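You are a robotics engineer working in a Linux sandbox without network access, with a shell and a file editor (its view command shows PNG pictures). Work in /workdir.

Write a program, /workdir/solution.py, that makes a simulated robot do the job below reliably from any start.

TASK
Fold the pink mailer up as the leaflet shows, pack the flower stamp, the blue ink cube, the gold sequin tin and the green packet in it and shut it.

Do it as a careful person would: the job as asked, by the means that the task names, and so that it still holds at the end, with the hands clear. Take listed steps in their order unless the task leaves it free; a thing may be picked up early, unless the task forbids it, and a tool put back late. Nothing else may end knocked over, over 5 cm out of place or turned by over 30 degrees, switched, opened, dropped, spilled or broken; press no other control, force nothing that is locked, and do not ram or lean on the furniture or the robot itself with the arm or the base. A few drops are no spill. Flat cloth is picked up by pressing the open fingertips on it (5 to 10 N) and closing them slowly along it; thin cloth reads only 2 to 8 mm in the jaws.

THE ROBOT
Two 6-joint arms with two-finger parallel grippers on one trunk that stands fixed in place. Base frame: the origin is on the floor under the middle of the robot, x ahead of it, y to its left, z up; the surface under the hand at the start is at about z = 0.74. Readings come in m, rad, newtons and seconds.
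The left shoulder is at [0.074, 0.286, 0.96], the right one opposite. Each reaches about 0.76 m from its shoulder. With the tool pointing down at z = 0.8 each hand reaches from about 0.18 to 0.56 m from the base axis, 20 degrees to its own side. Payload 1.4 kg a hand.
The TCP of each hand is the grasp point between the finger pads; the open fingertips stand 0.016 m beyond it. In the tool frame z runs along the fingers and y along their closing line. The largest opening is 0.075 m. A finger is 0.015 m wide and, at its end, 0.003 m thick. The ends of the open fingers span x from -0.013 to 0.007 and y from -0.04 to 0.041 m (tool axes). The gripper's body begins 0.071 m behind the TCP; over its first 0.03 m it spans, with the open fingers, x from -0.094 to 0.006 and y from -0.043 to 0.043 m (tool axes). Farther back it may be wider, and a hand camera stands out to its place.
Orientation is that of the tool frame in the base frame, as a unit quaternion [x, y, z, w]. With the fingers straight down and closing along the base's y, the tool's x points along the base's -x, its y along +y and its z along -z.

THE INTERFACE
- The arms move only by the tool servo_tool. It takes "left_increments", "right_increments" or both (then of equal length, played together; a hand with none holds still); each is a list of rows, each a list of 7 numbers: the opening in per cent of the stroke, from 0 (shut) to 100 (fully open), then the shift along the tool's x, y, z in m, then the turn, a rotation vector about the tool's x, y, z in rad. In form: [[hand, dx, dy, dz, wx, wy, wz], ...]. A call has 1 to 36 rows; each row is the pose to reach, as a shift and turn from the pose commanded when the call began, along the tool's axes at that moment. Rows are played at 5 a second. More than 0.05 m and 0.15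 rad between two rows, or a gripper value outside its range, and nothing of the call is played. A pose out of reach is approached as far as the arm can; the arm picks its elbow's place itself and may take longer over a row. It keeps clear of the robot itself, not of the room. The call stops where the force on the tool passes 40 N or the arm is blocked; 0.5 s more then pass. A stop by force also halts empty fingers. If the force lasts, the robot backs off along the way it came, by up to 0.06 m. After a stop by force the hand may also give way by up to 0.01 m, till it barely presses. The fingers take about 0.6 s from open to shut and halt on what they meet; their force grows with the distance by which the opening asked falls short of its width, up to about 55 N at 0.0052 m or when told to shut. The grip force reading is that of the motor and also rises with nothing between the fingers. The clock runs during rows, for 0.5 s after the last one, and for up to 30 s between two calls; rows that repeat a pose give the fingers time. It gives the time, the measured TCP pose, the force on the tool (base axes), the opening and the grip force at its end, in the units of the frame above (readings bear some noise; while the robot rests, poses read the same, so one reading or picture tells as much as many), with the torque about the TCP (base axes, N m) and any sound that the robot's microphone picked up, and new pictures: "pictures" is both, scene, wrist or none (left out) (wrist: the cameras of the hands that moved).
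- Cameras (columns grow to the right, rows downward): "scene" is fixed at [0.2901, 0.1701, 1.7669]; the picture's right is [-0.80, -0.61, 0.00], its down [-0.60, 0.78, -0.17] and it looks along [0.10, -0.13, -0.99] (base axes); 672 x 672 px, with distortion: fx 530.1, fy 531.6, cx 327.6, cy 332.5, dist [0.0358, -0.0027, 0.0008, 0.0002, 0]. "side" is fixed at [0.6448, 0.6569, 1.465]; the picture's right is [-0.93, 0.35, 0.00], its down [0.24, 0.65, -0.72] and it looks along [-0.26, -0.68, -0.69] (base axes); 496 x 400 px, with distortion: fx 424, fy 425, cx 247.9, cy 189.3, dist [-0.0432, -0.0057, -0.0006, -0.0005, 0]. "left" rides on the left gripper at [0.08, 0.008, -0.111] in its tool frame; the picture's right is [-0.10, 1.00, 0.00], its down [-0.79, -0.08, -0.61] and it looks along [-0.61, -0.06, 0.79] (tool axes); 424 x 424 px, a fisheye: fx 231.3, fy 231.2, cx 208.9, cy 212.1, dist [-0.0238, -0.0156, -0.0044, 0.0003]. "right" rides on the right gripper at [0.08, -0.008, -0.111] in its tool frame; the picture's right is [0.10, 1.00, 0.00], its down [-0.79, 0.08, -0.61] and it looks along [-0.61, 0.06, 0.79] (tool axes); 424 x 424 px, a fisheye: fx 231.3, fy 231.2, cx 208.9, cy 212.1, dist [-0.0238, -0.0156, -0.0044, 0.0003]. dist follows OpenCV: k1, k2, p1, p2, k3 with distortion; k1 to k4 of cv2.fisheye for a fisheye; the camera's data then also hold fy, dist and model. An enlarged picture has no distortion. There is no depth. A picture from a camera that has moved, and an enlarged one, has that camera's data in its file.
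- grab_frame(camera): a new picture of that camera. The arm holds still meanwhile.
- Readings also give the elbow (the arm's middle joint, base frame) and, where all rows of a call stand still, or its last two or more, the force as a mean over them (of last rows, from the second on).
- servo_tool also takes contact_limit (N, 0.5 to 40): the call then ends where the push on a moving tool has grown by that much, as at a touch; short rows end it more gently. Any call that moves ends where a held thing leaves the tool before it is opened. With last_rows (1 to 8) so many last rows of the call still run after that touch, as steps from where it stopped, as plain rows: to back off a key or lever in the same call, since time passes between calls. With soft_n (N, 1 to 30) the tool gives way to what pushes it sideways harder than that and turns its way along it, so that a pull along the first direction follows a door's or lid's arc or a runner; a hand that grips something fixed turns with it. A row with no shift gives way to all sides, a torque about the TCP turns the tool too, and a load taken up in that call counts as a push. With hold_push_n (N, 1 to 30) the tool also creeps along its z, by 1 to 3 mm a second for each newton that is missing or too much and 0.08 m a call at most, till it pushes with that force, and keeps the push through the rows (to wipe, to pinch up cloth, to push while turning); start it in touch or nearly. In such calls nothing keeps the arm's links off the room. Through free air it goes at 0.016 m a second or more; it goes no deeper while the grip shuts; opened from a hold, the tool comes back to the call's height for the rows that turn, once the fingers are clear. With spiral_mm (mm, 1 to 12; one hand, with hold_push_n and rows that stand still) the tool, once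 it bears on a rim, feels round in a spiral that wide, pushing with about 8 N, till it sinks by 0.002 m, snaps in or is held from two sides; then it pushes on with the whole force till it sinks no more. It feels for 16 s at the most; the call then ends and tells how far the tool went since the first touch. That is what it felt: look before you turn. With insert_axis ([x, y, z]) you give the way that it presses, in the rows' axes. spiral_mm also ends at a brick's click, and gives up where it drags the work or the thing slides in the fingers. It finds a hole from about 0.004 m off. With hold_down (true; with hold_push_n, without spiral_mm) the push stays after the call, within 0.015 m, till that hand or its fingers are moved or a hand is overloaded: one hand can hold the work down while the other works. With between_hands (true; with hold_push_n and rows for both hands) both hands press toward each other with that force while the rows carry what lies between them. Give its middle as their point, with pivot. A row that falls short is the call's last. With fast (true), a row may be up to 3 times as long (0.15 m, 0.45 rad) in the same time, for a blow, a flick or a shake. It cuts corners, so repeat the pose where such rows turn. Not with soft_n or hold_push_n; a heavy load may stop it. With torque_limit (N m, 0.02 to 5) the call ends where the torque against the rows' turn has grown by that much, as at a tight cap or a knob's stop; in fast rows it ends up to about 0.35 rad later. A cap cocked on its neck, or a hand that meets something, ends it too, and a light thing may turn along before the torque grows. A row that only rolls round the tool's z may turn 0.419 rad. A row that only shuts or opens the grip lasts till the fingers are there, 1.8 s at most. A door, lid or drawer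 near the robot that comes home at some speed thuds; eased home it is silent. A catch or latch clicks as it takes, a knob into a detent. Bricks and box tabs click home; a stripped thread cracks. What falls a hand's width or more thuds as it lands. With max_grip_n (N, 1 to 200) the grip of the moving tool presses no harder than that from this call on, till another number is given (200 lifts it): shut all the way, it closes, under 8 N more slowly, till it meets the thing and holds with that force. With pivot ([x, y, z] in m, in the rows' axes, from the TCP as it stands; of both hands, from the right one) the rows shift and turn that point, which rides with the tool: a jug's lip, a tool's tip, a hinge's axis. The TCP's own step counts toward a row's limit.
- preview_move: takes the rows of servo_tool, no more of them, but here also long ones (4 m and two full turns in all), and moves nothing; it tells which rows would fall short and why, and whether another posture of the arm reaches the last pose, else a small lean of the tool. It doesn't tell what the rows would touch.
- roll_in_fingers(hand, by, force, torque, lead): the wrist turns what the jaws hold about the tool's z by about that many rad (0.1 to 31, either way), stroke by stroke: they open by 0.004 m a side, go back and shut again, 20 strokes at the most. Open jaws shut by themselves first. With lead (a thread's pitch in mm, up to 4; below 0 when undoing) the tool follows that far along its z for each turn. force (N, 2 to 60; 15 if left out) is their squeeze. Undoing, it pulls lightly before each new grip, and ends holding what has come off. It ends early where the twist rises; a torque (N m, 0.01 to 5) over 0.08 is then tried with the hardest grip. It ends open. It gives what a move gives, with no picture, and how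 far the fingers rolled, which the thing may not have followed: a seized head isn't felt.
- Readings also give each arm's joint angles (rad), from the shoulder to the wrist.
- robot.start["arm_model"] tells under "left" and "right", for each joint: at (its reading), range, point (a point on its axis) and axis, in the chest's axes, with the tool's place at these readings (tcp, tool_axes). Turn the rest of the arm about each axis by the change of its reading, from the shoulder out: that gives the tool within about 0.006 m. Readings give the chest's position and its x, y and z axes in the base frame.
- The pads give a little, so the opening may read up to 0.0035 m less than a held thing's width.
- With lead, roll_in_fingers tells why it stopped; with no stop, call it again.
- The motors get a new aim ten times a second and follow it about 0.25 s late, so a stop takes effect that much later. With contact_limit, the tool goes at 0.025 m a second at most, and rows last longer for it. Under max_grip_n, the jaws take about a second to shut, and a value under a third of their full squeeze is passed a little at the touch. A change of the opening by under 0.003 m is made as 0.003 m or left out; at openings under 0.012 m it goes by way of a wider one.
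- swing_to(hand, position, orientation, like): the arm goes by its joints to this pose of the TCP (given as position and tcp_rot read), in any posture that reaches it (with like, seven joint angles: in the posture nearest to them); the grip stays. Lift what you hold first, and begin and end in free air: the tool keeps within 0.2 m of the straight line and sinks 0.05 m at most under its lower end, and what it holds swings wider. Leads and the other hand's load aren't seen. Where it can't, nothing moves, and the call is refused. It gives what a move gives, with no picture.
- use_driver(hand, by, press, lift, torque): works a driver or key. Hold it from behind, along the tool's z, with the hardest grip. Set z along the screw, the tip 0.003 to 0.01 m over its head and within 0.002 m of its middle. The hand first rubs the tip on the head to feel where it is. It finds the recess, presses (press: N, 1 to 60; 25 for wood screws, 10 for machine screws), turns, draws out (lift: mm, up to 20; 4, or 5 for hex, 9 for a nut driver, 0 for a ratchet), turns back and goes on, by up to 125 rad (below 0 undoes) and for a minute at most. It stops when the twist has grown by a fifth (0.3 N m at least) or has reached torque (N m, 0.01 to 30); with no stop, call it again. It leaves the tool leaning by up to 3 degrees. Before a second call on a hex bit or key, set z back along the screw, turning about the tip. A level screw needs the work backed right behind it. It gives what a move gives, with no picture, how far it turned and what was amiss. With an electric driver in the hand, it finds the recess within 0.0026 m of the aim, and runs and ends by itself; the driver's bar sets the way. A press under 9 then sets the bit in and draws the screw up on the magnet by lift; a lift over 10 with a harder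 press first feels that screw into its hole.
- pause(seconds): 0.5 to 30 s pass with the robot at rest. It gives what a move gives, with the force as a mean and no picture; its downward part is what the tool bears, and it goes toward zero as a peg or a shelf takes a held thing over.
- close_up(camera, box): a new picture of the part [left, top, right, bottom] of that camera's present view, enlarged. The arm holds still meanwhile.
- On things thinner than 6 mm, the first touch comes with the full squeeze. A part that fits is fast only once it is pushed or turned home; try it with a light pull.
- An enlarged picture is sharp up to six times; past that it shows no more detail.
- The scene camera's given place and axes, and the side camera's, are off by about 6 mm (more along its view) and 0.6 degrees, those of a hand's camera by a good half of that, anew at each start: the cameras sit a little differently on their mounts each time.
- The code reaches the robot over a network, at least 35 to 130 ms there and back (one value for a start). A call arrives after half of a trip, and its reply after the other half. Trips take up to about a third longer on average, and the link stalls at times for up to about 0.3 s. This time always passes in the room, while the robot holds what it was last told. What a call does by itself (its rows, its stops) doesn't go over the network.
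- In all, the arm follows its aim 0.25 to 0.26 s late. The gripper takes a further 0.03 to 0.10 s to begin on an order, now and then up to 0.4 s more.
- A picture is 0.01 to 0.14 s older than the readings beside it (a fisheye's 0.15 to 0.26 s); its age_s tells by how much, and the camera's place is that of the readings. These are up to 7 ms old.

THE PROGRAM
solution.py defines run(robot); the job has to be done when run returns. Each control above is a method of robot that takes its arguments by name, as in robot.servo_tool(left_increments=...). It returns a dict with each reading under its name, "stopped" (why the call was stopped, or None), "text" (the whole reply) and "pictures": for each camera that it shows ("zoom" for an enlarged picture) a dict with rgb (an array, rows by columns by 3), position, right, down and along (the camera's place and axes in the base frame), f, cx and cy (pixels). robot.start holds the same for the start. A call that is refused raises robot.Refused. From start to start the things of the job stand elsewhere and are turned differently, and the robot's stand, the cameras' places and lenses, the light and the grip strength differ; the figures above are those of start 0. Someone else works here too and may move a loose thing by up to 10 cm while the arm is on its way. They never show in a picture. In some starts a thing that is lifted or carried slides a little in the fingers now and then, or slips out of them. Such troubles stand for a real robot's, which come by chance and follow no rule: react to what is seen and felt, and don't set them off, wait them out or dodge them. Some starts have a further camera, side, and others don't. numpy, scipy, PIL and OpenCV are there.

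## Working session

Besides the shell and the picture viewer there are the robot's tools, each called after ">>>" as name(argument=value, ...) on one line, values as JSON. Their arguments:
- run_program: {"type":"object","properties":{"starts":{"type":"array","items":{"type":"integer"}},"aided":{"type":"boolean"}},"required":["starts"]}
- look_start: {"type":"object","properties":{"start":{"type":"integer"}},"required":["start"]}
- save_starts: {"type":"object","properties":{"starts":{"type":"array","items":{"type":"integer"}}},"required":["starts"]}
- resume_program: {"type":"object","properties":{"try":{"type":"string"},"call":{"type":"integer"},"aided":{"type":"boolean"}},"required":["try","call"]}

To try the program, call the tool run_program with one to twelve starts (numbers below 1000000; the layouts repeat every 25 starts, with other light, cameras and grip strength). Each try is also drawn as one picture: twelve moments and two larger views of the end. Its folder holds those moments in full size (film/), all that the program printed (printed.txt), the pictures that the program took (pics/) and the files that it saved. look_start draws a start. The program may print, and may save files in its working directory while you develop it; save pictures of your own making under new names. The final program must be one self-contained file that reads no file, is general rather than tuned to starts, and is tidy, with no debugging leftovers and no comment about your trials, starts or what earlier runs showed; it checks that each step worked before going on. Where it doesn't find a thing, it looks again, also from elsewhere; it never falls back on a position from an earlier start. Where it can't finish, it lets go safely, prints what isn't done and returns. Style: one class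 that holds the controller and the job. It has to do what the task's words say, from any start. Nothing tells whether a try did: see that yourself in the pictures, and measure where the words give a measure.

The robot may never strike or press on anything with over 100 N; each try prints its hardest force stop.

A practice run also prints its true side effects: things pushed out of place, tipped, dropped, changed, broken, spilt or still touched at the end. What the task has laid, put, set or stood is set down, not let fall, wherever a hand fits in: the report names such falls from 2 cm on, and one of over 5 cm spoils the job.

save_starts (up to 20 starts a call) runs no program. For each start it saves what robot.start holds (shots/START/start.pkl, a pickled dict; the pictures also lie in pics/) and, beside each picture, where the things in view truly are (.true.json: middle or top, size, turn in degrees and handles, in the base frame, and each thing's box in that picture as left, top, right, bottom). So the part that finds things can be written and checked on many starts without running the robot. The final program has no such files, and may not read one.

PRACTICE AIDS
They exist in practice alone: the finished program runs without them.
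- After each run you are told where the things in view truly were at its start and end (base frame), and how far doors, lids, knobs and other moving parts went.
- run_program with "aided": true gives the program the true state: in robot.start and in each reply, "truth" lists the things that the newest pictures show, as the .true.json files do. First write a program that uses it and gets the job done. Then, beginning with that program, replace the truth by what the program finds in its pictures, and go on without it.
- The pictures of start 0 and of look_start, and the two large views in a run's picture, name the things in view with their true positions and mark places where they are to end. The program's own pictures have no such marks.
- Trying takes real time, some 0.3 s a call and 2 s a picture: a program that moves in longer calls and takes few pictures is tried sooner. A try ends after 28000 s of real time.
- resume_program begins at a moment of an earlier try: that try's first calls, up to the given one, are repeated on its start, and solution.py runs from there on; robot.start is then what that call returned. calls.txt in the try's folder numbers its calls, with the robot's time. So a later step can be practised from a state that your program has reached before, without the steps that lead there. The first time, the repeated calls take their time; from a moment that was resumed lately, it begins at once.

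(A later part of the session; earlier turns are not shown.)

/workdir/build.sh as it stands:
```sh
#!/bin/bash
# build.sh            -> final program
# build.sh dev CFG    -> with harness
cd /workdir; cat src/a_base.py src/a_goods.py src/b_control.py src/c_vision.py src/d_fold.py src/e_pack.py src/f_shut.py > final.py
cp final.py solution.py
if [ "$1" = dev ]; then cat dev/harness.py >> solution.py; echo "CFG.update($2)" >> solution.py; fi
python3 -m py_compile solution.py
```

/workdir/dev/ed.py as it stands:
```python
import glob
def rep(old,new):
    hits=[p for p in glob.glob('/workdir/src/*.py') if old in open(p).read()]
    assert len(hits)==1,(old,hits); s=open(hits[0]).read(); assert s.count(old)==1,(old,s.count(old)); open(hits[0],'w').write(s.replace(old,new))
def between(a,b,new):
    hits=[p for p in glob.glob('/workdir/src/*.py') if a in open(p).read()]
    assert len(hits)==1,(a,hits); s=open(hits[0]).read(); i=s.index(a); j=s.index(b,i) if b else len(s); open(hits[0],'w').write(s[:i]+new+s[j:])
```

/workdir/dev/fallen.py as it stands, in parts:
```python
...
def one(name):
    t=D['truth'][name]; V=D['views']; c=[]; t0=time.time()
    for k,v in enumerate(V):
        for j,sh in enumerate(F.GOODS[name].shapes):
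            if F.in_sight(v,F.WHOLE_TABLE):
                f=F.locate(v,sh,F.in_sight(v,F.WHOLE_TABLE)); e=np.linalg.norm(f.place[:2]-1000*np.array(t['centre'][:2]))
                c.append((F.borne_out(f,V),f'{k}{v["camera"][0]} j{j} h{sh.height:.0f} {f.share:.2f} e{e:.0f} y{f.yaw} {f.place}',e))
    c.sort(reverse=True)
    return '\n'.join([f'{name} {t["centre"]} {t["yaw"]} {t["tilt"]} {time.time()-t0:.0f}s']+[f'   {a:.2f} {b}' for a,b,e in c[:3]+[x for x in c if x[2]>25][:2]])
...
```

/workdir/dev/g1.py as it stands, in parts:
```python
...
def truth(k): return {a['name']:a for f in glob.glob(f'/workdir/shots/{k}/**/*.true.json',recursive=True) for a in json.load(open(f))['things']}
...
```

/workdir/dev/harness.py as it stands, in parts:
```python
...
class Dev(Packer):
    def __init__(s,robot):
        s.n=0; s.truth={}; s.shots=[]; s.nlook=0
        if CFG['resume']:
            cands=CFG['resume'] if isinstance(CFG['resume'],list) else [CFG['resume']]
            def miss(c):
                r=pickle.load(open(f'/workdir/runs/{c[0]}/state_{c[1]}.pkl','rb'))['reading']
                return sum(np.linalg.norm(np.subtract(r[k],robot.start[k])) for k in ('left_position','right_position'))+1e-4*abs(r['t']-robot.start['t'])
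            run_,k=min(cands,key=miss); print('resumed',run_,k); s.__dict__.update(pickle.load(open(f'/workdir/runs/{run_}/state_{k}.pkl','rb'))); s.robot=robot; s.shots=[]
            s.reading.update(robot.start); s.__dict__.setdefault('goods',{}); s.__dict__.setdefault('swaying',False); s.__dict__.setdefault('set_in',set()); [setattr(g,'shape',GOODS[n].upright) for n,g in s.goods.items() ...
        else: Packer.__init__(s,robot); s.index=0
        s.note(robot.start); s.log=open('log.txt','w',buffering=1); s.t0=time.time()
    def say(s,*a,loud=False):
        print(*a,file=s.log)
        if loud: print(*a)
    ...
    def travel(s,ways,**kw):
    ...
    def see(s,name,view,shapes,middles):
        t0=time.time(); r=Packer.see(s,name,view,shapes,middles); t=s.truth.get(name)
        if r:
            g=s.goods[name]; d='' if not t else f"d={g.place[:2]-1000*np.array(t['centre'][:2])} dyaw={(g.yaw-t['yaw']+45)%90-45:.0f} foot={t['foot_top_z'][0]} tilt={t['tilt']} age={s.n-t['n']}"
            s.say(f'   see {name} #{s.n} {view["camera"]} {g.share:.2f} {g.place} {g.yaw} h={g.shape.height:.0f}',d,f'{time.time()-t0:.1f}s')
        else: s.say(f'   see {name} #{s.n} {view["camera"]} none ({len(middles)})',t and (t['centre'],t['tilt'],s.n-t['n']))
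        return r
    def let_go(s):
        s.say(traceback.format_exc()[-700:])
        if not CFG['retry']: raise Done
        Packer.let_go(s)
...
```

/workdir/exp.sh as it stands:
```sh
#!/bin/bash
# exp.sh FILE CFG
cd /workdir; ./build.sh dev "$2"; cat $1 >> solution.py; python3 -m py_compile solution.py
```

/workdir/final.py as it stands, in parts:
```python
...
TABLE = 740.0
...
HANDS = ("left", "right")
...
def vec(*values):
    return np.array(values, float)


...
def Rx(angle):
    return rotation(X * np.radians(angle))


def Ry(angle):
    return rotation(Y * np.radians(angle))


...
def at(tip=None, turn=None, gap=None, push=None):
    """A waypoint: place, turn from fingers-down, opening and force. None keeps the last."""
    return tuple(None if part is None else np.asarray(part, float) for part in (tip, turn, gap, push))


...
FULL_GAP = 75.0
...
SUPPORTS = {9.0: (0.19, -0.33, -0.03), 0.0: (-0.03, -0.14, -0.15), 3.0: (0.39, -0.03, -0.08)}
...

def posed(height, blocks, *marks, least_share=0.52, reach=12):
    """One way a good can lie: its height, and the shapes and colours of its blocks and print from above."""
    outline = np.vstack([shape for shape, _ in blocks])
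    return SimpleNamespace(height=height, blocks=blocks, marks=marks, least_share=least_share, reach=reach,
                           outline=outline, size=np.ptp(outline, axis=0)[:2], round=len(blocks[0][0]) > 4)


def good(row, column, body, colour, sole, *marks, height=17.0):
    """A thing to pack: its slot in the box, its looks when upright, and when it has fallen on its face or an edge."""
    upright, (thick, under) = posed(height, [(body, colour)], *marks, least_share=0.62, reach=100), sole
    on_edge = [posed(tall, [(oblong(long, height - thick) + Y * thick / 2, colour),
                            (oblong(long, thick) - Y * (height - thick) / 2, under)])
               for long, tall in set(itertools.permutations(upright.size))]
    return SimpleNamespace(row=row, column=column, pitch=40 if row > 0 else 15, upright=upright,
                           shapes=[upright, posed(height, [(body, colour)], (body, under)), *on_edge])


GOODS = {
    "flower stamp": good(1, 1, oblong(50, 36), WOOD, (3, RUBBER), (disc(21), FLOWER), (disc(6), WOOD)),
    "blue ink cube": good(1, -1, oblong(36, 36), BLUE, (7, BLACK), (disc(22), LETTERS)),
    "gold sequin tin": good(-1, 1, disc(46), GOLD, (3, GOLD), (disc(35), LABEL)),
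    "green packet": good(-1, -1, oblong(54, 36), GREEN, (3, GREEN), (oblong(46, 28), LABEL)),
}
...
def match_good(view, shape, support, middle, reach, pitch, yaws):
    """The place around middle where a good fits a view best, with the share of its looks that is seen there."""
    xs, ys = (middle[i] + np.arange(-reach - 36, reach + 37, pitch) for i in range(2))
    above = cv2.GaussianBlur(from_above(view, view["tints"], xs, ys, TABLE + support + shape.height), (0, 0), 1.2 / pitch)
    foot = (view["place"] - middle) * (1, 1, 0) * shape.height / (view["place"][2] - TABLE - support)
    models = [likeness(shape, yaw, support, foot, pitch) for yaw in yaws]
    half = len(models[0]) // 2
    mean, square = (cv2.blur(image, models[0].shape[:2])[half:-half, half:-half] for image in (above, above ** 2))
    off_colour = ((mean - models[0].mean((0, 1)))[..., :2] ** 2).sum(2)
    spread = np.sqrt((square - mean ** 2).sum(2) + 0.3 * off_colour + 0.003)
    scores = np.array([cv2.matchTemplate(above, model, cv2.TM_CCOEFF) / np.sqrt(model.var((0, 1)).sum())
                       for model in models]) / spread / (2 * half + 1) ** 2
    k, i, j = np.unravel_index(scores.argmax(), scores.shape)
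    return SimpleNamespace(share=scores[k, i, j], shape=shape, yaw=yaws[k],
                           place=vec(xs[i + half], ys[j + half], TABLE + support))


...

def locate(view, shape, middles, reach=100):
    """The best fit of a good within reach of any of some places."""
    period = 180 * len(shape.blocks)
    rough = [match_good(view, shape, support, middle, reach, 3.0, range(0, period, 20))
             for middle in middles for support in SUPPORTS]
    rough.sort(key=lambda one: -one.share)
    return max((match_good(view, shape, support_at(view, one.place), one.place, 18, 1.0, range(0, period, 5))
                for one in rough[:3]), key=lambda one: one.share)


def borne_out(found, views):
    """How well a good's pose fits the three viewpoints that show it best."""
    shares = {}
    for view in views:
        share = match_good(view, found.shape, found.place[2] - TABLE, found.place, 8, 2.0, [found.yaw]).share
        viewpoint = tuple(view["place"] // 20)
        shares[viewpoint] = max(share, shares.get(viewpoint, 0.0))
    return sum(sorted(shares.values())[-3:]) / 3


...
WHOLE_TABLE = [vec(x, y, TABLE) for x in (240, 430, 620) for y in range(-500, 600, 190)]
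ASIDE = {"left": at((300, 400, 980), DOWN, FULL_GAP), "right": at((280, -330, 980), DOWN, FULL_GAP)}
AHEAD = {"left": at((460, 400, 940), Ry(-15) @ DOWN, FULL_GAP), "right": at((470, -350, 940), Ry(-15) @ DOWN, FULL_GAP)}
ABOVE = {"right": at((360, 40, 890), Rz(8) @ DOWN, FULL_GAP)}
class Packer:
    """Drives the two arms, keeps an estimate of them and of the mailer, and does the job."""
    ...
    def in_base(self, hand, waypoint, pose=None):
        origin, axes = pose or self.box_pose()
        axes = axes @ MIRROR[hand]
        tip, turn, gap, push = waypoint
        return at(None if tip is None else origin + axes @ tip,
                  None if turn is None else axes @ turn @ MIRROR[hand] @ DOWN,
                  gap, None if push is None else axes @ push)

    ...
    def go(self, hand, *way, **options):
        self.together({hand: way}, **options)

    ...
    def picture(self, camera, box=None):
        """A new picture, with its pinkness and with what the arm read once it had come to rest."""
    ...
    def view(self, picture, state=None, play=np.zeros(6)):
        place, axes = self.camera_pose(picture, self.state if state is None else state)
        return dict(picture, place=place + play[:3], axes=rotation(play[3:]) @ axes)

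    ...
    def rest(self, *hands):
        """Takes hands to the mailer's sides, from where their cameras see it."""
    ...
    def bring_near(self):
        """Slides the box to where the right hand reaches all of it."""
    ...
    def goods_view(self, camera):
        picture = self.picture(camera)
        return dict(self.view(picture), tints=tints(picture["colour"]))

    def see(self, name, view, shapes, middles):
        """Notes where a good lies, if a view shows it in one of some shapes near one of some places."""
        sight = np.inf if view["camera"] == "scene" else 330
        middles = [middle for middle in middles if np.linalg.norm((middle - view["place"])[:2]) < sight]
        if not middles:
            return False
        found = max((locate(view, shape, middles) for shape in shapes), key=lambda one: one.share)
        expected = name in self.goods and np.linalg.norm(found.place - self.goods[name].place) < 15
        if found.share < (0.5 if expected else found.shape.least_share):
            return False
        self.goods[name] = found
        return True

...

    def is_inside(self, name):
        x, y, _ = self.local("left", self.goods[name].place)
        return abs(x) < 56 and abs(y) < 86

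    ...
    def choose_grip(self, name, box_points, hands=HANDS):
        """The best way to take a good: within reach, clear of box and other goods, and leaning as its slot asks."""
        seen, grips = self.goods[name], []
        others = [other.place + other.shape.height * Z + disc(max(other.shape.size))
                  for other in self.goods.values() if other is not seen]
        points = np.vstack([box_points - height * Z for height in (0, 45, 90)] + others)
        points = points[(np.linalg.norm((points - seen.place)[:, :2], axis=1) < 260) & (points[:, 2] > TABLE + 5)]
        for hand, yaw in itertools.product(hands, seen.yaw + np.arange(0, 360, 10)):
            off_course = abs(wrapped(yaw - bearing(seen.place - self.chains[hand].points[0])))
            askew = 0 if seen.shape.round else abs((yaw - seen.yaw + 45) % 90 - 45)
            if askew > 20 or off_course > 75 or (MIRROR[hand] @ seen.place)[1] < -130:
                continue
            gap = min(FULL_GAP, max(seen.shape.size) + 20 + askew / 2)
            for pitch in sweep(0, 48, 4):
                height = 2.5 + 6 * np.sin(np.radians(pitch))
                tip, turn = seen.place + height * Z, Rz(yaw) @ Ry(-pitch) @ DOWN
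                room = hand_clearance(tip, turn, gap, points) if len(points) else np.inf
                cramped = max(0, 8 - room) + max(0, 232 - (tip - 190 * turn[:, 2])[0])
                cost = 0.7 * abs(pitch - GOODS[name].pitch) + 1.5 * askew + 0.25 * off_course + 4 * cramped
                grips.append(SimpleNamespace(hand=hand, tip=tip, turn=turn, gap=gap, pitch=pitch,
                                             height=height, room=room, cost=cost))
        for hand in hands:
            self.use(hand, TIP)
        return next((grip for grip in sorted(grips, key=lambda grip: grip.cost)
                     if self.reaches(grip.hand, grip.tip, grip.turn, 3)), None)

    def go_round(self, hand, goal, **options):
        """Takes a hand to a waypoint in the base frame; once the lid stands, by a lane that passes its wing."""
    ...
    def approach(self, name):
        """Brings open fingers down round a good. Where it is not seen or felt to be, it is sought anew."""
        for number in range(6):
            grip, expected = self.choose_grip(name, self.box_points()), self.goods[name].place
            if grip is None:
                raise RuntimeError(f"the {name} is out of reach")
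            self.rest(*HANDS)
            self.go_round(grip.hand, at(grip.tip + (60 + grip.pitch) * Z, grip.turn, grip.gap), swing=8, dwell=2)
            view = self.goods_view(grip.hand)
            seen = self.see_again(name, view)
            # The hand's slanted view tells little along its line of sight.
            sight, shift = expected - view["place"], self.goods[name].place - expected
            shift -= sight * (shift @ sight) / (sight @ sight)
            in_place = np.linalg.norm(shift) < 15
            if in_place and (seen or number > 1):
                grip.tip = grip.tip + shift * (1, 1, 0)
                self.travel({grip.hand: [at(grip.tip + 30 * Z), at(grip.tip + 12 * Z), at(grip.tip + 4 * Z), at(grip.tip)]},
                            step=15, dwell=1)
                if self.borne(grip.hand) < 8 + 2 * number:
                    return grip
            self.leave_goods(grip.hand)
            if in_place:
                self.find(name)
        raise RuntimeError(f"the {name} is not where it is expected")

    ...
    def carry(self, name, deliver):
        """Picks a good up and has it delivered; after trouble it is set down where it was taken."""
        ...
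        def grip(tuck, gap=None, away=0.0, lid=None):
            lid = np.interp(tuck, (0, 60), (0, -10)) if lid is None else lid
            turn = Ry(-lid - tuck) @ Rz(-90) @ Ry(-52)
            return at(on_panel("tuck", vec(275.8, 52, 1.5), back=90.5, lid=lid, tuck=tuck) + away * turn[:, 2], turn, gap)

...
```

```bash
cd /workdir && python3 - <<'E'
exec(open('/workdir/dev/ed.py').read())
rep('''    return SimpleNamespace(share=scores[k, i, j], shape=shape, yaw=yaws[k],
                           place=vec(xs[i + half], ys[j + half], TABLE + support))
''','''    body = abs(models[k] - SUPPORTS[support]).sum(2) > 0.2
    miss = (above[i:i + len(body), j:j + len(body)] - models[k])[body].mean(0)
    return SimpleNamespace(share=scores[k, i, j], off_colour=np.hypot(*miss[:2]), shape=shape, yaw=yaws[k],
                           place=vec(xs[i + half], ys[j + half], TABLE + support))
''')
rep('''        share = match_good(view, found.shape, found.place[2] - TABLE, found.place, 8, 2.0, [found.yaw]).share
        viewpoint = tuple(view["place"] // 20)
        shares[viewpoint] = max(share, shares.get(viewpoint, 0.0))
''','''        match = match_good(view, found.shape, found.place[2] - TABLE, found.place, 8, 2.0, [found.yaw])
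        viewpoint = tuple(view["place"] // 20)
        shares[viewpoint] = max(match.share - 1.5 * match.off_colour, shares.get(viewpoint, 0.0))
''')
E
./build.sh; sed -i 's/{f.share:.2f} e/{f.share:.2f} oc{f.off_colour:.2f} e/' dev/fallen.py;  time python3 dev/fallen.py runs/128_start2012/views_a.pkl
```

```text
flower stamp [0.316, -0.108, 0.758] -72.0 90 53s
   0.78 9s j3 h50 0.76 oc0.09 e14 y105 [312. -95. 740.]
   0.77 1r j2 h36 0.80 oc0.03 e4 y110 [ 314. -111.  740.]
   0.76 6s j2 h36 0.83 oc0.11 e1 y105 [ 316. -109.  740.]
   0.35 10r j3 h50 0.72 oc0.25 e279 y5 [359. 168. 740.]
   0.31 7r j0 h17 0.45 oc0.05 e171 y80 [ 381. -266.  740.]
blue ink cube [0.333, -0.072, 0.748] -74.0 180 35s
   0.48 10r j1 h17 0.55 oc0.08 e6 y15 [330. -77. 740.]
   0.48 1r j1 h17 0.54 oc0.09 e7 y20 [331. -79. 740.]
   0.47 6s j1 h17 0.54 oc0.05 e4 y20 [331. -75. 740.]
   0.29 6s j2 h36 0.65 oc0.16 e538 y170 [ 462. -594.  740.]
   0.26 0s j1 h17 0.59 oc0.12 e238 y5 [ 506. -236.  740.]
gold sequin tin [0.385, -0.138, 0.748] -178.0 0 35s
   0.45 4r j0 h17 0.56 oc0.09 e9 y10 [ 377. -143.  740.]
   0.45 1r j0 h17 0.65 oc0.14 e3 y0 [ 383. -140.  740.]
   0.45 0s j0 h17 0.57 oc0.08 e3 y0 [ 383. -140.  740.]
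   0.44 9s j2 h46 0.57 oc0.23 e84 y105 [312. -97. 740.]
   0.43 3s j2 h46 0.70 oc0.20 e77 y285 [ 315. -106.  740.]
green packet [0.426, -0.137, 0.756] -106.0 31 50s
   0.52 6s j0 h17 0.64 oc0.19 e5 y75 [ 428. -142.  740.]
   0.52 3s j0 h17 0.64 oc0.19 e5 y75 [ 428. -142.  740.]
   0.52 0s j0 h17 0.63 oc0.20 e5 y75 [ 428. -142.  740.]
   0.40 7r j3 h54 0.64 oc0.06 e36 y75 [ 407. -167.  740.]
   0.39 4r j3 h54 0.66 oc0.11 e32 y230 [ 395. -143.  740.]
real	1m43.728s
user	2m52.962s
sys	0m0.125s
```

```bash
cd /workdir && python3 - <<'E'
exec(open('/workdir/dev/ed.py').read())
between('    def see(self, name, view, shapes, middles):','    def is_inside(self','''    def see(self, name, view, shape, middles):
        """Notes where a good lies, if a view shows it in a shape near one of some places."""
        middles = in_sight(view, middles)
        if not middles:
            return False
        found = locate(view, shape, middles)
        expected = name in self.goods and np.linalg.norm(found.place - self.goods[name].place) < 15
        if found.share < shape.least_share - 0.12 * expected:
            return False
        self.goods[name] = found
        return True

    def see_again(self, name, view):
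        return name in self.goods and self.see(name, view, self.goods[name].shape, [self.goods[name].place])

    def see_fallen(self, name, views):
        """Notes where a good lies that may have toppled, by the pose on which several views agree."""
        region = [self.goods[name].place] if name in self.set_in else WHOLE_TABLE
        others = [other.place for its, other in self.goods.items() if its != name]
        guesses = [locate(view, shape, in_sight(view, region), 100)
                   for view in views if in_sight(view, region) for shape in GOODS[name].shapes]
        shares = [borne_out(guess, views) * all(np.linalg.norm(guess.place - other) > 20 for other in others)
                  for guess in guesses]
        if max(shares) > 0.36:
            self.goods[name] = guesses[np.argmax(shares)]
        elif name not in self.set_in:
            raise RuntimeError(f"the {name} cannot be seen")

    def find(self, *names):
        """Looks for goods; for those that stay hidden also from elsewhere, and then as they may have fallen."""
        views = []
        for poses in ({}, ASIDE, AHEAD, ABOVE):
            self.rest(*HANDS)
            if poses:
                self.travel({hand: [pose] for hand, pose in poses.items()}, step=45, swing=8, dwell=1)
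            for camera in ("scene", "right", "left"):
                views.append(self.goods_view(camera))
                names = [name for name in names if not (
                    self.see_again(name, views[-1]) or self.see(name, views[-1], GOODS[name].upright, WHOLE_TABLE))]
                if not names:
                    return
        for name in names:
            self.see_fallen(name, views)

''')
rep('def locate(view, shape, middles, reach=100):','def locate(view, shape, middles, reach=None):')
rep('support, middle, reach, 3.0,','support, middle, reach or shape.reach, 3.0,')
rep('gap = min(FULL_GAP, max(seen.shape.size) + 20 + askew / 2)','gap = min(FULL_GAP, max(GOODS[name].upright.size) + 20 + askew / 2)')
E
python3 - <<'E'
p='/workdir/dev/harness.py'; s=open(p).read()
s=s.replace("    def let_go(s):","""    def see_fallen(s,name,views):
        t0=time.time(); t=s.truth.get(name)
        pickle.dump(dict(views=[{k:x for k,x in v.items() if k not in('colour','light','pink','tints')} for v in views],truth={n:s.truth.get(n) for n in GOODS}),open(f'views_{s.n}.pkl','wb'))
        Packer.see_fallen(s,name,views); g=s.goods[name]
        s.say(f'   FALLEN {name} #{s.n} {borne_out(g,views):.2f} {g.place} {g.yaw} h={g.shape.height:.0f} {time.time()-t0:.0f}s',t and (t['centre'],t['yaw'],t['tilt']),loud=True)
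    def let_go(s):""")
s=s.replace("'blocks')]","'reach')]")
open(p,'w').write(s)
E
./build.sh dev "resume=('121_start3005',11)"
```

```text
(no output)
```

>>> resume_program(try="121_start3005", call=328, aided=true)

```text
start 3005: the program ran to its end; ended at 921 s after 227 calls; force stops 0; side effects: none; picture: runs/129_start3005/film.png
truly, at the start (base frame, m): pink mailer middle [0.323, 0.194, 0.741], turned -99.0 degrees; flower stamp middle [0.503, -0.335, 0.757], turned 8.0 degrees; pink mailer inside top [0.327, 0.194, 0.743], turned -99.0 degrees; blue ink cube middle [0.502, -0.262, 0.757], turned -6.0 degrees; gold sequin tin middle [0.5, -0.188, 0.757], turned 2.0 degrees; green packet middle [0.498, -0.115, 0.757], turned 6.0 degrees; pink mailer right outer wall middle [0.302, 0.066, 0.741], turned to 0.0 degrees (shut 90.0, open 0.0); pink mailer right wall top middle [0.296, 0.032, 0.741], turned to 0.0 degrees (shut 90.0, open 0.0); pink mailer right back ear middle [0.394, 0.059, 0.741], turned to 0.0 degrees (shut 90.0, open 0.0); pink mailer right inner wall middle [0.291, -0.002, 0.741], turned to 0.0 degrees (shut 90.0, open 0.0); pink mailer right front ear middle [0.213, 0.088, 0.741], turned to -0.0 degrees (shut 90.0, open 0.0); pink mailer back wall middle [0.415, 0.179, 0.741], turned to -0.0 degrees (shut 90.0, open 0.0); pink mailer front wall middle [0.231, 0.209, 0.741], turned to 0.0 degrees (shut 90.0, open 0.0); pink mailer right lid wing middle [0.488, 0.055, 0.741], turned to 0.0 degrees (shut 90.0, open 0.0); pink mailer lid middle [0.505, 0.165, 0.741], turned to -0.0 degrees (shut 90.0, open 0.0); pink mailer left outer wall middle [0.344, 0.323, 0.741], turned to 0.0 degrees (shut 90.0,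 open 0.0)
truly, at the end (base frame, m): pink mailer middle [0.406, 0.061, 0.741], turned -82.0 degrees; flower stamp middle [0.436, 0.099, 0.751], turned 8.0 degrees; pink mailer inside top [0.41, 0.061, 0.743], turned -82.0 degrees; blue ink cube middle [0.391, -0.071, 0.758], turned 4.0 degrees; gold sequin tin middle [0.5, -0.188, 0.757], turned 2.0 degrees; green packet middle [0.498, -0.115, 0.757], turned 6.0 degrees; pink mailer left lid wing middle [0.479, 0.182, 0.86], turned to 1.1 degrees (shut 90.0, open 0.0); pink mailer left wall top middle [0.394, 0.155, 0.804], turned to 90.9 degrees (shut 90.0, open 0.0); pink mailer right wall top middle [0.419, -0.034, 0.805], turned to 88.4 degrees (shut 90.0, open 0.0); pink mailer right lid wing middle [0.508, -0.037, 0.86], turned to 0.2 degrees (shut 90.0, open 0.0); pink mailer left outer wall middle [0.393, 0.158, 0.773], turned to 89.6 degrees (shut 90.0, open 0.0); pink mailer right outer wall middle [0.419, -0.037, 0.773], turned to 89.6 degrees (shut 90.0, open 0.0); pink mailer right front ear middle [0.385, -0.038, 0.772], turned to 89.5 degrees (shut 90.0, open 0.0); pink mailer left inner wall middle [0.394, 0.151, 0.773], turned to 88.4 degrees (shut 90.0, open 0.0); pink mailer right inner wall middle [0.418, -0.03, 0.774], turned to 91.0 degrees (shut 90.0, open 0.0); pink mailer left back ear middle [0.428, 0.159, 0.772], turned to 89.5 degrees (shut 90.0, open 0.0)
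truly, parts that move: pink mailer right outer wall turns from 90 (shut) to 0 (open) degrees: 0 at the start, -15.4 to 90.4 on the way, 89.6 at the end; pink mailer right wall top turns from 90 (shut) to 0 (open) degrees: 0 at the start, -0.4 to 98.3 on the way, 88.4 at the end; pink mailer right back ear turns from 90 (shut) to 0 (open) degrees: 0 at the start, -69.3 to 145.7 on the way, 89.5 at the end; pink mailer right inner wall turns from 90 (shut) to 0 (open) degrees: 0 at the start, 0 to 111.2 on the way, 91 at the end; pink mailer right front ear turns from 90 (shut) to 0 (open) degrees: -0 at the start, -60.7 to 153.7 on the way, 89.5 at the end; pink mailer back wall turns from 90 (shut) to 0 (open) degrees: -0 at the start, -0.1 to 92.2 on the way, 89.2 at the end; pink mailer front wall turns from 90 (shut) to 0 (open) degrees: 0 at the start, 0 to 155.6 on the way, 89.9 at the end; pink mailer right lid wing turns from 90 (shut) to 0 (open) degrees: 0 at the start, 0 to 0.3 on the way, 0.2 at the end
resumed 121_start3005 11
== 11 packing the blue ink cube @328 t=538.4 real=0
  look20 #333 share=0.83 box=[405.3  64.1   7.9] d=[-0.7  3.1 -0.1] tilt=0.0 lid=-24
  look21 #354 share=0.79 box=[404.5  63.8   8.1] d=[-1.5  2.8  0.1] tilt=0.0 
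Trouble with packing the blue ink cube: the right hand does not hold the good.
  look22 #371 share=0.83 box=[404.1  64.3   7.9] d=[-1.9  3.3 -0.1] tilt=0.0 
  look23 #376 share=0.83 box=[403.9  64.2   7.9] d=[-2.1  3.2 -0.1] tilt=0.0 lid=-24
   FALLEN blue ink cube #399 0.74 [386. -71. 740.] 280 h=36 38s ([0.391, -0.071, 0.758], 4.0, 90)
Trouble with packing the blue ink cube: the blue ink cube is not where it is expected.
  look24 #447 share=0.83 box=[403.5  64.3   7.9] d=[-2.5  3.3 -0.1] tilt=0.0 
  look25 #452 share=0.82 box=[403.3  64.3   7.9] d=[-2.7  3.3 -0.1] tilt=0.0 lid=-25
Trouble with packing the blue ink cube: the blue ink cube is not where it is expected.
  look26 #503 share=0.83 box=[402.8  64.4   7.9] d=[-3.2  3.4 -0.1] tilt=0.0 
  look27 #508 share=0.83 box=[402.7  64.5   7.8] d=[-3.3  3.5 -0.2] tilt=0.0 lid=-24
Trouble with packing the blue ink cube: the blue ink cube is not where it is expected.
GAVE UP at 11
```

```bash
cd /workdir && sed -n '/FALLEN/,$p' runs/129_start3005/log.txt | cut -c1-190 | head -40; ls runs/129_start3005/pics | grep png | tail -70 | head -30 | tr '\n' ' '
```

```text
   FALLEN blue ink cube #399 0.74 [386. -71. 740.] 280 h=36 38s ([0.391, -0.071, 0.758], 4.0, 90)
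#400 t=671.5 rest l tip=[ -1.4 201.5 129.7] err=[-1.6  1.2 -0.3] rot=0.9 F=[0.4 0.  0.6] gap=75.0 G=0 q=[ -2  15 110  55  60 -85]
#400 t=671.5 rest r tip=[ -20.3 -199.6  129.7] err=[-0.1 -0.3 -0.3] rot=0.2 F=[-0.3 -0.4 -0. ] gap=75.0 G=0 q=[ 16  25  96  54  60 -75]
#401 t=674.6 approach r tip=[ -36.9 -130.5  112.2] err=[-0.5  1.   1.5] rot=0.4 F=[-0.5 -0.6 -0.1] gap=56.1 G=0 q=[ 20  26 103  42  46 -74]
   see blue ink cube #403 right 0.77 [391. -99. 740.] 280 h=36 d=[  0. -28.] dyaw=6 foot=0.74 tilt=90 age=0 0.5s
#404 t=677.7 rise r tip=[ -36.6 -131.2  112.2] err=[-0.2  0.3  1.5] rot=0.3 F=[ 0.  -0.6 -0.5] gap=56.1 G=0 q=[ 20  26 103  42  46 -74]
#405 t=679.9 leave_goods r tip=[  -9.  -251.   130.4] err=[ 1.  -1.   0.4] rot=0.4 F=[-0.3  1.7 -0.1] gap=56.1 G=0 q=[  2  33  89  67  46 -98]
#406 t=681.1 rest l tip=[ -0.8 201.1 130.1] err=[-1.   0.9  0.1] rot=0.8 F=[-0.7 -0.   0.8] gap=75.0 G=0 q=[ -2  15 110  55  60 -85]
#406 t=681.1 rest r tip=[ -20.1 -199.5  130.4] err=[ 0.  -0.3  0.4] rot=0.3 F=[-0.7  0.3  0.9] gap=75.0 G=0 q=[ 16  26  95  55  60 -75]
#407 t=685.7 approach r tip=[ -34.5 -159.8  106.7] err=[0.8 0.1 0.3] rot=0.1 F=[-1.1  0.7 -0.7] gap=55.0 G=0 q=[ 35  10 128   7 105  22]
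   see blue ink cube #409 right 0.85 [382. -70. 740.] 270 h=36 d=[-9.  1.] dyaw=-4 foot=0.74 tilt=90 age=0 0.5s
#410 t=688.8 rise r tip=[ -34.5 -159.8  106.7] err=[0.8 0.1 0.3] rot=0.1 F=[-1.2 -0.9  0.2] gap=55.0 G=0 q=[ 35  10 128   7 105  22]
#411 t=690.8 leave_goods r tip=[  -9.1 -250.1  130.4] err=[ 0.9 -0.1  0.4] rot=0.4 F=[-1.1  0.1  0. ] gap=55.0 G=0 q=[ 18   6 128   9  96   8]
#412 t=693.8 rest l tip=[ -0.8 201.1 130.1] err=[-1.   0.9  0.1] rot=0.8 F=[-0.6 -0.  -0.8] gap=75.0 G=0 q=[ -2  15 110  55  60 -85]
#412 t=693.8 rest r tip=[ -20.1 -200.3  130.2] err=[ 0.1 -1.1  0.2] rot=0.4 F=[-2.1  0.1 -0.5] gap=75.0 G=0 q=[ 16  25  96  54  60 -75]
#413 t=697.1 approach r tip=[ -40.5 -130.   116.7] err=[-0.3 -0.   1.7] rot=0.3 F=[-1.2 -0.   0.5] gap=56.1 G=0 q=[ 20  20 115  26  45 -59]
   see blue ink cube #415 right 0.78 [ 387. -102.  740.] 270 h=36 d=[ -4. -31.] dyaw=-4 foot=0.74 tilt=90 age=0 0.5s
#416 t=700.4 rise r tip=[ -40.7 -130.   115.9] err=[-0.5 -0.1  1. ] rot=0.2 F=[-0.2  0.1  0. ] gap=56.1 G=0 q=[ 20  20 115  26  45 -59]
#417 t=702.6 leave_goods r tip=[ -10.9 -251.1  129. ] err=[-0.9 -1.1 -1. ] rot=0.2 F=[-1.2  0.2 -0.4] gap=56.1 G=0 q=[  1  28  99  54  42 -87]
#418 t=704.0 rest l tip=[ -0.8 201.4 130.1] err=[-0.9  1.2  0.1] rot=0.9 F=[-0.3 -0.2 -0.2] gap=75.0 G=0 q=[ -2  15 110  55  60 -85]
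#418 t=704.0 rest r tip=[ -19.5 -199.2  130.2] err=[0.6 0.  0.2] rot=0.4 F=[-1.9  0.6 -0.8] gap=75.0 G=0 q=[ 16  25  96  54  60 -75]
#419 t=708.8 approach r tip=[ -40.3 -162.6  106.4] err=[-0.7 -0.3  0. ] rot=0.4 F=[-1.1 -0.6  0.6] gap=56.1 G=0 q=[ 37  11 127  11 112  32]
   see blue ink cube #421 right 0.86 [382. -69. 740.] 270 h=36 d=[-9.  2.] dyaw=-4 foot=0.74 tilt=90 age=0 0.5s
#422 t=712.0 rise r tip=[ -40.  -162.4  106.7] err=[-0.3 -0.1  0.4] rot=0.4 F=[-0.5  1.5  0. ] gap=56.1 G=0 q=[ 37  11 127  11 112  32]
#423 t=714.0 leave_goods r tip=[ -10.6 -250.7  130.5] err=[-0.6 -0.7  0.5] rot=0.2 F=[-1.4 -0.3  0.7] gap=56.1 G=0 q=[ 21   7 127  11 103  18]
#424 t=717.2 rest l tip=[ -0.3 201.1 130.1] err=[-0.5  0.8  0.1] rot=0.8 F=[-0.4 -0.4 -0.4] gap=75.0 G=0 q=[ -2  15 110  55  60 -85]
#424 t=717.2 rest r tip=[ -20.9 -200.1  129.8] err=[-0.7 -0.9 -0.1] rot=0.2 F=[-1.4  0.6 -0.5] gap=73.7 G=0 q=[ 16  25  96  55  60 -75]
#425 t=720.5 approach r tip=[ -40.7 -128.6  114.9] err=[-0.6  0.3 -0. ] rot=0.5 F=[-0.5 -0.2  0.3] gap=55.6 G=0 q=[ 20  20 115  25  45 -59]
   see blue ink cube #427 right 0.78 [ 387. -103.  740.] 270 h=36 d=[ -4. -32.] dyaw=-4 foot=0.74 tilt=90 age=0 0.5s
#428 t=723.6 rise r tip=[ -40.8 -128.7  114.2] err=[-0.8  0.3 -0.8] rot=0.4 F=[-0.8  0.3  0.4] gap=55.6 G=0 q=[ 20  20 115  25  45 -59]
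#429 t=725.9 leave_goods r tip=[ -10.4 -251.2  128.9] err=[-0.4 -1.2 -1.1] rot=0.3 F=[-0.2 -0.1 -0.4] gap=55.6 G=0 q=[  1  28  99  54  42 -86]
#430 t=727.4 rest l tip=[ -0.3 201.1 130.1] err=[-0.5  0.8  0.1] rot=0.8 F=[ 0.1  0.1 -0.5] gap=75.0 G=0 q=[ -2  15 110  55  60 -85]
#430 t=727.4 rest r tip=[ -19.1 -199.   130. ] err=[ 1.   0.3 -0. ] rot=0.4 F=[-2.2  0.3  0. ] gap=75.0 G=0 q=[ 16  26  96  54  60 -75]
#431 t=732.2 approach r tip=[ -40.6 -162.2  106.7] err=[-0.8  1.2  0.4] rot=0.3 F=[-0.8 -0.6  0.5] gap=56.1 G=0 q=[ 37  11 127  11 112  32]
   see blue ink cube #433 right 0.86 [382. -68. 740.] 270 h=36 d=[-9.  3.] dyaw=-4 foot=0.74 tilt=90 age=0 0.5s
#434 t=735.4 rise r tip=[ -40.6 -162.2  106.7] err=[-0.8  1.2  0.4] rot=0.3 F=[ 0.4 -0.2  0.2] gap=56.1 G=0 q=[ 37  11 127  11 112  32]
#435 t=737.4 leave_goods r tip=[  -9.8 -250.2  130.4] err=[ 0.2 -0.2  0.4] rot=0.1 F=[ 0.5  0.4 -0.9] gap=56.1 G=0 q=[ 21   7 126  11 103  18]
Traceback (most recent call last):
  File "solution.py", line 1866, in attempt
    step(*arguments)
374_scene.png 377_scene.png 378_left.png 379_right.png 382_scene.png 383_right.png 384_left.png 388_scene.png 392_right.png 398_scene.png 399_left.png 400_right.png 415_scene.png 416_left.png 417_right.png 420_scene.png 421_left.png 422_right.png 425_scene.png 426_right.png 427_left.png 431_scene.png 432_right.png 433_left.png 437_scene.png 438_right.png 439_left.png 443_scene.png 444_right.png 445_left.png 
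```

```bash
cd /workdir && python3 - <<'E'
exec(open('/workdir/dev/ed.py').read())
rep('def posed(height, blocks, *marks, least_share=0.52, reach=12):','def posed(height, blocks, *marks, fallen=True):')
rep('''    return SimpleNamespace(height=height, blocks=blocks, marks=marks, least_share=least_share, reach=reach,
                           outline=outline, size=np.ptp(outline, axis=0)[:2], round=len(blocks[0][0]) > 4)''','''    return SimpleNamespace(height=height, blocks=blocks, marks=marks, fallen=fallen, outline=outline,
                           size=np.ptp(outline, axis=0)[:2], round=len(blocks[0][0]) > 4)''')
rep('*marks, least_share=0.62, reach=100), sole','*marks, fallen=False), sole')
rep('def locate(view, shape, middles, reach=None):','def locate(view, shape, middles, reach=100):')
rep('support, middle, reach or shape.reach, 3.0,','support, middle, reach, 3.0,')
rep('''        found = locate(view, shape, middles)
        expected = name in self.goods and np.linalg.norm(found.place - self.goods[name].place) < 15
        if found.share < shape.least_share - 0.12 * expected:
            return False
        self.goods[name] = found
        return True
''','''        found = locate(view, shape, middles, 12 if shape.fallen else 100)
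        expected = name in self.goods and np.linalg.norm(found.place - self.goods[name].place) < 15
        if shape.fallen:
            return expected and found.share - found.off_colour > 0.35
        if found.share < (0.5 if expected else 0.62):
            return False
        self.goods[name] = found
        return True
''')
rep('locate(view, shape, in_sight(view, region), 100)','locate(view, shape, in_sight(view, region))')
rep('if in_place and (seen or number > 1):','if in_place and (seen or number > 1 or self.goods[name].shape.fallen):')
E
sed -i "s/'reach')\]/'fallen')]/" dev/harness.py; ./build.sh dev "resume=('121_start3005',11)"
```

```text
(no output)
```

>>> resume_program(try="121_start3005", call=328, aided=true)

```text
start 3005: the program ran to its end; ended at 839 s after 189 calls; force stops 0; side effects: none; picture: runs/130_start3005/film.png
truly, at the start (base frame, m): pink mailer middle [0.323, 0.194, 0.741], turned -99.0 degrees; flower stamp middle [0.503, -0.335, 0.757], turned 8.0 degrees; pink mailer inside top [0.327, 0.194, 0.743], turned -99.0 degrees; blue ink cube middle [0.502, -0.262, 0.757], turned -6.0 degrees; gold sequin tin middle [0.5, -0.188, 0.757], turned 2.0 degrees; green packet middle [0.498, -0.115, 0.757], turned 6.0 degrees; pink mailer right outer wall middle [0.302, 0.066, 0.741], turned to 0.0 degrees (shut 90.0, open 0.0); pink mailer right wall top middle [0.296, 0.032, 0.741], turned to 0.0 degrees (shut 90.0, open 0.0); pink mailer right back ear middle [0.394, 0.059, 0.741], turned to 0.0 degrees (shut 90.0, open 0.0); pink mailer right inner wall middle [0.291, -0.002, 0.741], turned to 0.0 degrees (shut 90.0, open 0.0); pink mailer right front ear middle [0.213, 0.088, 0.741], turned to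 -0.0 degrees (shut 90.0, open 0.0); pink mailer back wall middle [0.415, 0.179, 0.741], turned to -0.0 degrees (shut 90.0, open 0.0); pink mailer front wall middle [0.231, 0.209, 0.741], turned to 0.0 degrees (shut 90.0, open 0.0); pink mailer right lid wing middle [0.488, 0.055, 0.741], turned to 0.0 degrees (shut 90.0, open 0.0); pink mailer lid middle [0.505, 0.165, 0.741], turned to -0.0 degrees (shut 90.0, open 0.0); pink mailer left outer wall middle [0.344, 0.323, 0.741], turned to 0.0 degrees (shut 90.0, open 0.0)
truly, at the end (base frame, m): pink mailer middle [0.421, 0.068, 0.741], turned -82.0 degrees; flower stamp middle [0.451, 0.106, 0.751], turned 9.0 degrees; pink mailer inside top [0.425, 0.068, 0.743], turned -82.0 degrees; pink mailer right wall top middle [0.434, -0.027, 0.805], turned to 88.5 degrees (shut 90.0, open 0.0); pink mailer left wall top middle [0.408, 0.162, 0.804], turned to 90.5 degrees (shut 90.0, open 0.0); pink mailer right outer wall middle [0.435, -0.03, 0.773], turned to 89.6 degrees (shut 90.0, open 0.0); pink mailer left outer wall middle [0.408, 0.165, 0.773], turned to 89.6 degrees (shut 90.0, open 0.0); pink mailer right inner wall middle [0.434, -0.023, 0.774], turned to 90.9 degrees (shut 90.0, open 0.0); pink mailer left lid wing middle [0.41, 0.154, 0.779], turned to 89.6 degrees (shut 90.0, open 0.0); pink mailer left inner wall middle [0.409, 0.158, 0.773], turned to 88.8 degrees (shut 90.0, open 0.0); swap goods board middle [0.501, -0.225, 0.744], turned 2.0 degrees; pink mailer lid middle [0.422, 0.068, 0.802], turned to 91.5 degrees (shut 90.0, open 0.0); pink mailer tuck flap middle [0.363, 0.06, 0.772], turned to 88.1 degrees (shut 90.0, open 0.0); pink mailer front wall middle [0.36, 0.059, 0.773], turned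 to 89.5 degrees (shut 90.0, open 0.0); pink mailer back wall middle [0.482, 0.076, 0.773], turned to 90.7 degrees (shut 90.0, open 0.0); mailer leaflet middle [0.812, 0.172, 0.873], turned -106.0 degrees
truly, parts that move: pink mailer right outer wall turns from 90 (shut) to 0 (open) degrees: 0 at the start, 0 to 90.4 on the way, 89.6 at the end; pink mailer right wall top turns from 90 (shut) to 0 (open) degrees: 0 at the start, 0 to 88.5 on the way, 88.5 at the end; pink mailer right back ear turns from 90 (shut) to 0 (open) degrees: 0 at the start, 0 to 0 on the way, 0 at the end; pink mailer right inner wall turns from 90 (shut) to 0 (open) degrees: 0 at the start, 0 to 91 on the way, 90.9 at the end; pink mailer right front ear turns from 90 (shut) to 0 (open) degrees: -0 at the start, -0 to -0 on the way, -0 at the end; pink mailer back wall turns from 90 (shut) to 0 (open) degrees: -0 at the start, -0 to 91.1 on the way, 90.7 at the end; pink mailer front wall turns from 90 (shut) to 0 (open) degrees: 0 at the start, 0 to 89.9 on the way, 89.5 at the end; pink mailer right lid wing turns from 90 (shut) to 0 (open) degrees: 0 at the start, 0 to 153.6 on the way, 89.7 at the end
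resumed 121_start3005 11
== 11 packing the blue ink cube @328 t=538.4 real=0
  look20 #333 share=0.82 box=[405.2  64.1   7.9] d=[-0.8  3.1 -0.1] tilt=0.0 lid=-24/-24
  look21 #354 share=0.79 box=[404.3  63.9   8.2] d=[-1.7  2.9  0.2] tilt=0.0 
== 12 packing the gold sequin tin @366 t=593.1 real=48
  look22 #371 share=0.83 box=[407.5  65.1   8.6] d=[-1.5  3.1  0.6] tilt=0.0 lid=-24/-25
  look23 #387 share=0.82 box=[407.4  65.1   8.8] d=[-1.6  3.1  0.8] tilt=0.0 
== 13 packing the green packet @399 t=638.3 real=88
  look24 #404 share=0.83 box=[407.1  66.    8.4] d=[-1.9  4.   0.4] tilt=0.0 lid=-24/-25
  look25 #419 share=0.82 box=[406.6  66.    8.7] d=[-2.4  4.   0.7] tilt=0.0 
== 14 the right wing @431 t=682.5 real=125
  look26 #436 share=0.83 box=[406.3  66.1   8.4] d=[-2.7  4.1  0.4] tilt=0.0 lid=-24/-25
  look27 #457 share=0.77 box=[410.5  67.9   8.9] d=[-2.5  3.9  0.9] tilt=0.0 lid=0/-0 RW=95/90
== 15 the left wing @457 t=729.7 real=183
  look28 #472 share=0.76 box=[413.3  69.4   8.6] d=[-6.7  3.4  0.6] tilt=0.0 lid=-1/0 LW=91/90
== 16 shutting the lid @472 t=759.1 real=218
  look29 #482 share=0.73 box=[413.5  72.7   8.5] d=[-5.5  3.7  0.5] tilt=0.0 lid=-2/0
  look30 #492 share=0.78 box=[413.6  73.1   8.5] d=[-5.4  4.1  0.5] tilt=0.0 lid=-5/-3 tuck=43/43
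  look31 #517 share=0.85 box=[416.1  70.5   8. ] d=[-4.9  2.5 -0. ] tilt=0.0 lid=88/92 tuck=92/88
ALL DONE
```

```bash
cd /workdir && sed -n '/^== 11/,/^== 12/p' runs/130_start3005/log.txt | cut -c1-170 | tail -22
```

```text
#343 t=556.8 rest r tip=[ -21.1 -200.1  129.1] err=[-0.9 -0.8 -0.9] rot=0.2 F=[-1.9 -0.3 -0.2] gap=72.5 G=0 q=[ 16  25  96  54  60 -75]
#344 t=561.4 approach r tip=[  47.  -331.3  114.6] err=[-0.5 -0.4 -0.8] rot=0.2 F=[0.6 0.  0.6] gap=55.6 G=0 q=[  8  19 116  10 102  16]
   see blue ink cube #346 right 0.91 [ 498. -254.  749.] 85 h=17 d=[-4.  8.] dyaw=1 foot=0.749 tilt=0 age=0 0.3s
#347 t=565.8 approach r tip=[  49.3 -328.3   16.1] err=[ 1.2 -0.4  0.7] rot=0.4 F=[ 0.2 -0.   0.3] gap=55.6 G=0 q=[  8  34 122 -12 102  16]
#348 t=569.1 carry r tip=[  48.5 -328.3   15. ] err=[ 0.3 -0.4 -0.4] rot=0.2 F=[-0.4 -0.2 -0.1] gap=35.7 G=16 q=[  8  34 122 -12 102  16]
#349 t=570.1 carry r tip=[  47.6 -328.9   43.6] err=[-0.6 -1.  -1.7] rot=0.2 F=[ 0.6 -0.2 -1.1] gap=35.7 G=16 q=[  8  29 121  -6 102  16]
#350 t=572.5 put_in r tip=[ -24.4 -219.9   44.9] err=[ 0.6  0.1 -0.5] rot=0.3 F=[-0.6 -0.7  0.1] gap=35.7 G=16 q=[ 24  19 137 -12 100  15]
  look21 #354 share=0.79 box=[404.3  63.9   8.2] d=[-1.7  2.9  0.2] tilt=0.0 
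     all front=91/90 back=91 lid=-26/-24 LFE=90 LBE=90 LO=90/90 LT=90/91 LI=90/88 RFE=90 RBE=90 RO=90/90 RT=90/88 RI=90/91 3.5s
#355 t=577.8 put_in r tip=[ 26.8 -34.7  97. ] err=[ 0.8 -0.7 -0.4] rot=0.6 F=[-1.4 -0.9 -1.1] gap=35.7 G=16 q=[ 46  35  94  20 113  34]
#356 t=579.5 put_in r tip=[ 26.4 -35.5  35.2] err=[ 0.4 -1.5 -0.1] rot=0.5 F=[-0.3 -0.2  0.6] gap=35.7 G=16 q=[ 46  42  98   9 113  34]
#357 t=580.9 set_down r tip=[ 34.5 -35.2  21. ] err=[-1.5 -1.2 -0.3] rot=0.4 F=[-0.9 -0.9  0.1] gap=35.7 G=16 q=[ 45  45  96   8 113  33]
#358 t=581.9 set_down r tip=[ 35.4 -34.6  14.7] err=[-0.5 -0.5  0.3] rot=0.5 F=[-0.2 -0.6  0.2] gap=35.7 G=16 q=[ 45  46  96   6 113  33]
#359 t=582.9 set_down r tip=[ 36.6 -34.1  10.7] err=[ 0.6 -0.1  1.4] rot=0.4 F=[-2.2 -0.9  1.8] gap=35.7 G=16 q=[ 45  47  96   6 113  32]
#360 t=584.0 set_down r tip=[ 37.8 -34.4   9.5] err=[ 1.8 -0.4  3.2] rot=0.5 F=[-2.5 -1.4  3.5] gap=35.7 G=15 q=[ 45  47  96   6 113  33]
#361 t=585.8 set_down r tip=[ 38.4 -34.    9.1] err=[2.4 0.  2.8] rot=0.5 F=[-1.3 -1.2  2.5] gap=44.7 G=0 q=[ 45  47  96   6 113  33]
#362 t=587.5 rise r tip=[ 36.3 -35.2  98.3] err=[ 0.3 -1.2 -1.7] rot=0.4 F=[-0.4  0.2 -0.9] gap=44.7 G=0 q=[ 45  37  90  22 112  32]
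#363 t=588.9 put_in r tip=[ -25.1 -100.3  113.5] err=[-0.1 -0.3 -1.5] rot=0.4 F=[1.2 0.9 0.3] gap=44.7 G=0 q=[ 43  18 116  14 111  31]
#364 t=591.7 rest l tip=[  1.2 200.5 129.4] err=[-0.1  0.2 -0.6] rot=0.2 F=[ 0.9  0.3 -0.1] gap=75.0 G=0 q=[ -2  15 110  55  60 -86]
#364 t=591.7 rest r tip=[ -21.  -199.8  130. ] err=[ 0.2 -0.7 -0. ] rot=0.4 F=[-1.9 -0.2 -0.4] gap=72.5 G=0 q=[ 16  25  96  54  60 -75]
   see blue ink cube #366 scene 0.72 [449.8  37.3 743. ] 10 h=17 d=[-5.2  3.3] dyaw=0 foot=0.743 tilt=0 age=0 0.3s
== 12 packing the gold sequin tin @366 t=593.1 real=48
```

```bash
cd /workdir && cat > dev/exp41.py <<'E'

class Exp(Dev):
    def pack(s,name):
        if name not in s.__dict__.setdefault('dropped',set()) and name in CFG.get('names',GOODS):
            s.dropped.add(name); rng=s.__dict__.setdefault('rng',np.random.default_rng(CFG['seed']))
            s.bring_near()
            for k in range(3):
                try:
                    s.find(name)
                    def drop(name,grip):
                        h=grip.hand
                        s.go_round(h, s.in_base(h, at((-25, 220, 110), Ry(-grip.pitch))))
                        x,y=rng.uniform(-50,0),rng.uniform(*CFG.get('ys',(135,200)))
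                        s.go(h,at((x,y,rng.uniform(95,105)),Rx(-rng.uniform(*CFG.get('rolls',(45,65))))@Ry(-grip.pitch)),dwell=1)
                        s.travel({h:[at(gap=75)]},dwell=4,grip=200)
                        s.go(h,at((x,y+70,150)))
                        s.rest(h)
                    s.carry(name,drop)
                    s.picture('scene'); s.picture('right'); t=s.truth.get(name); s.say('dropped',name,t['centre'],t['yaw'],t['tilt'],s.n,loud=True)
                    if t['tilt']>10: break
                except RuntimeError as e:
                    s.say('trouble',e,loud=True); Packer.let_go(s)
        Dev.pack(s,name)
def run(robot): Exp(robot).run()
E
./exp.sh dev/exp41.py "resume=('118_start2012',10),seed=2,loud=False,ys=(115,170)"
```

```text
(no output)
```

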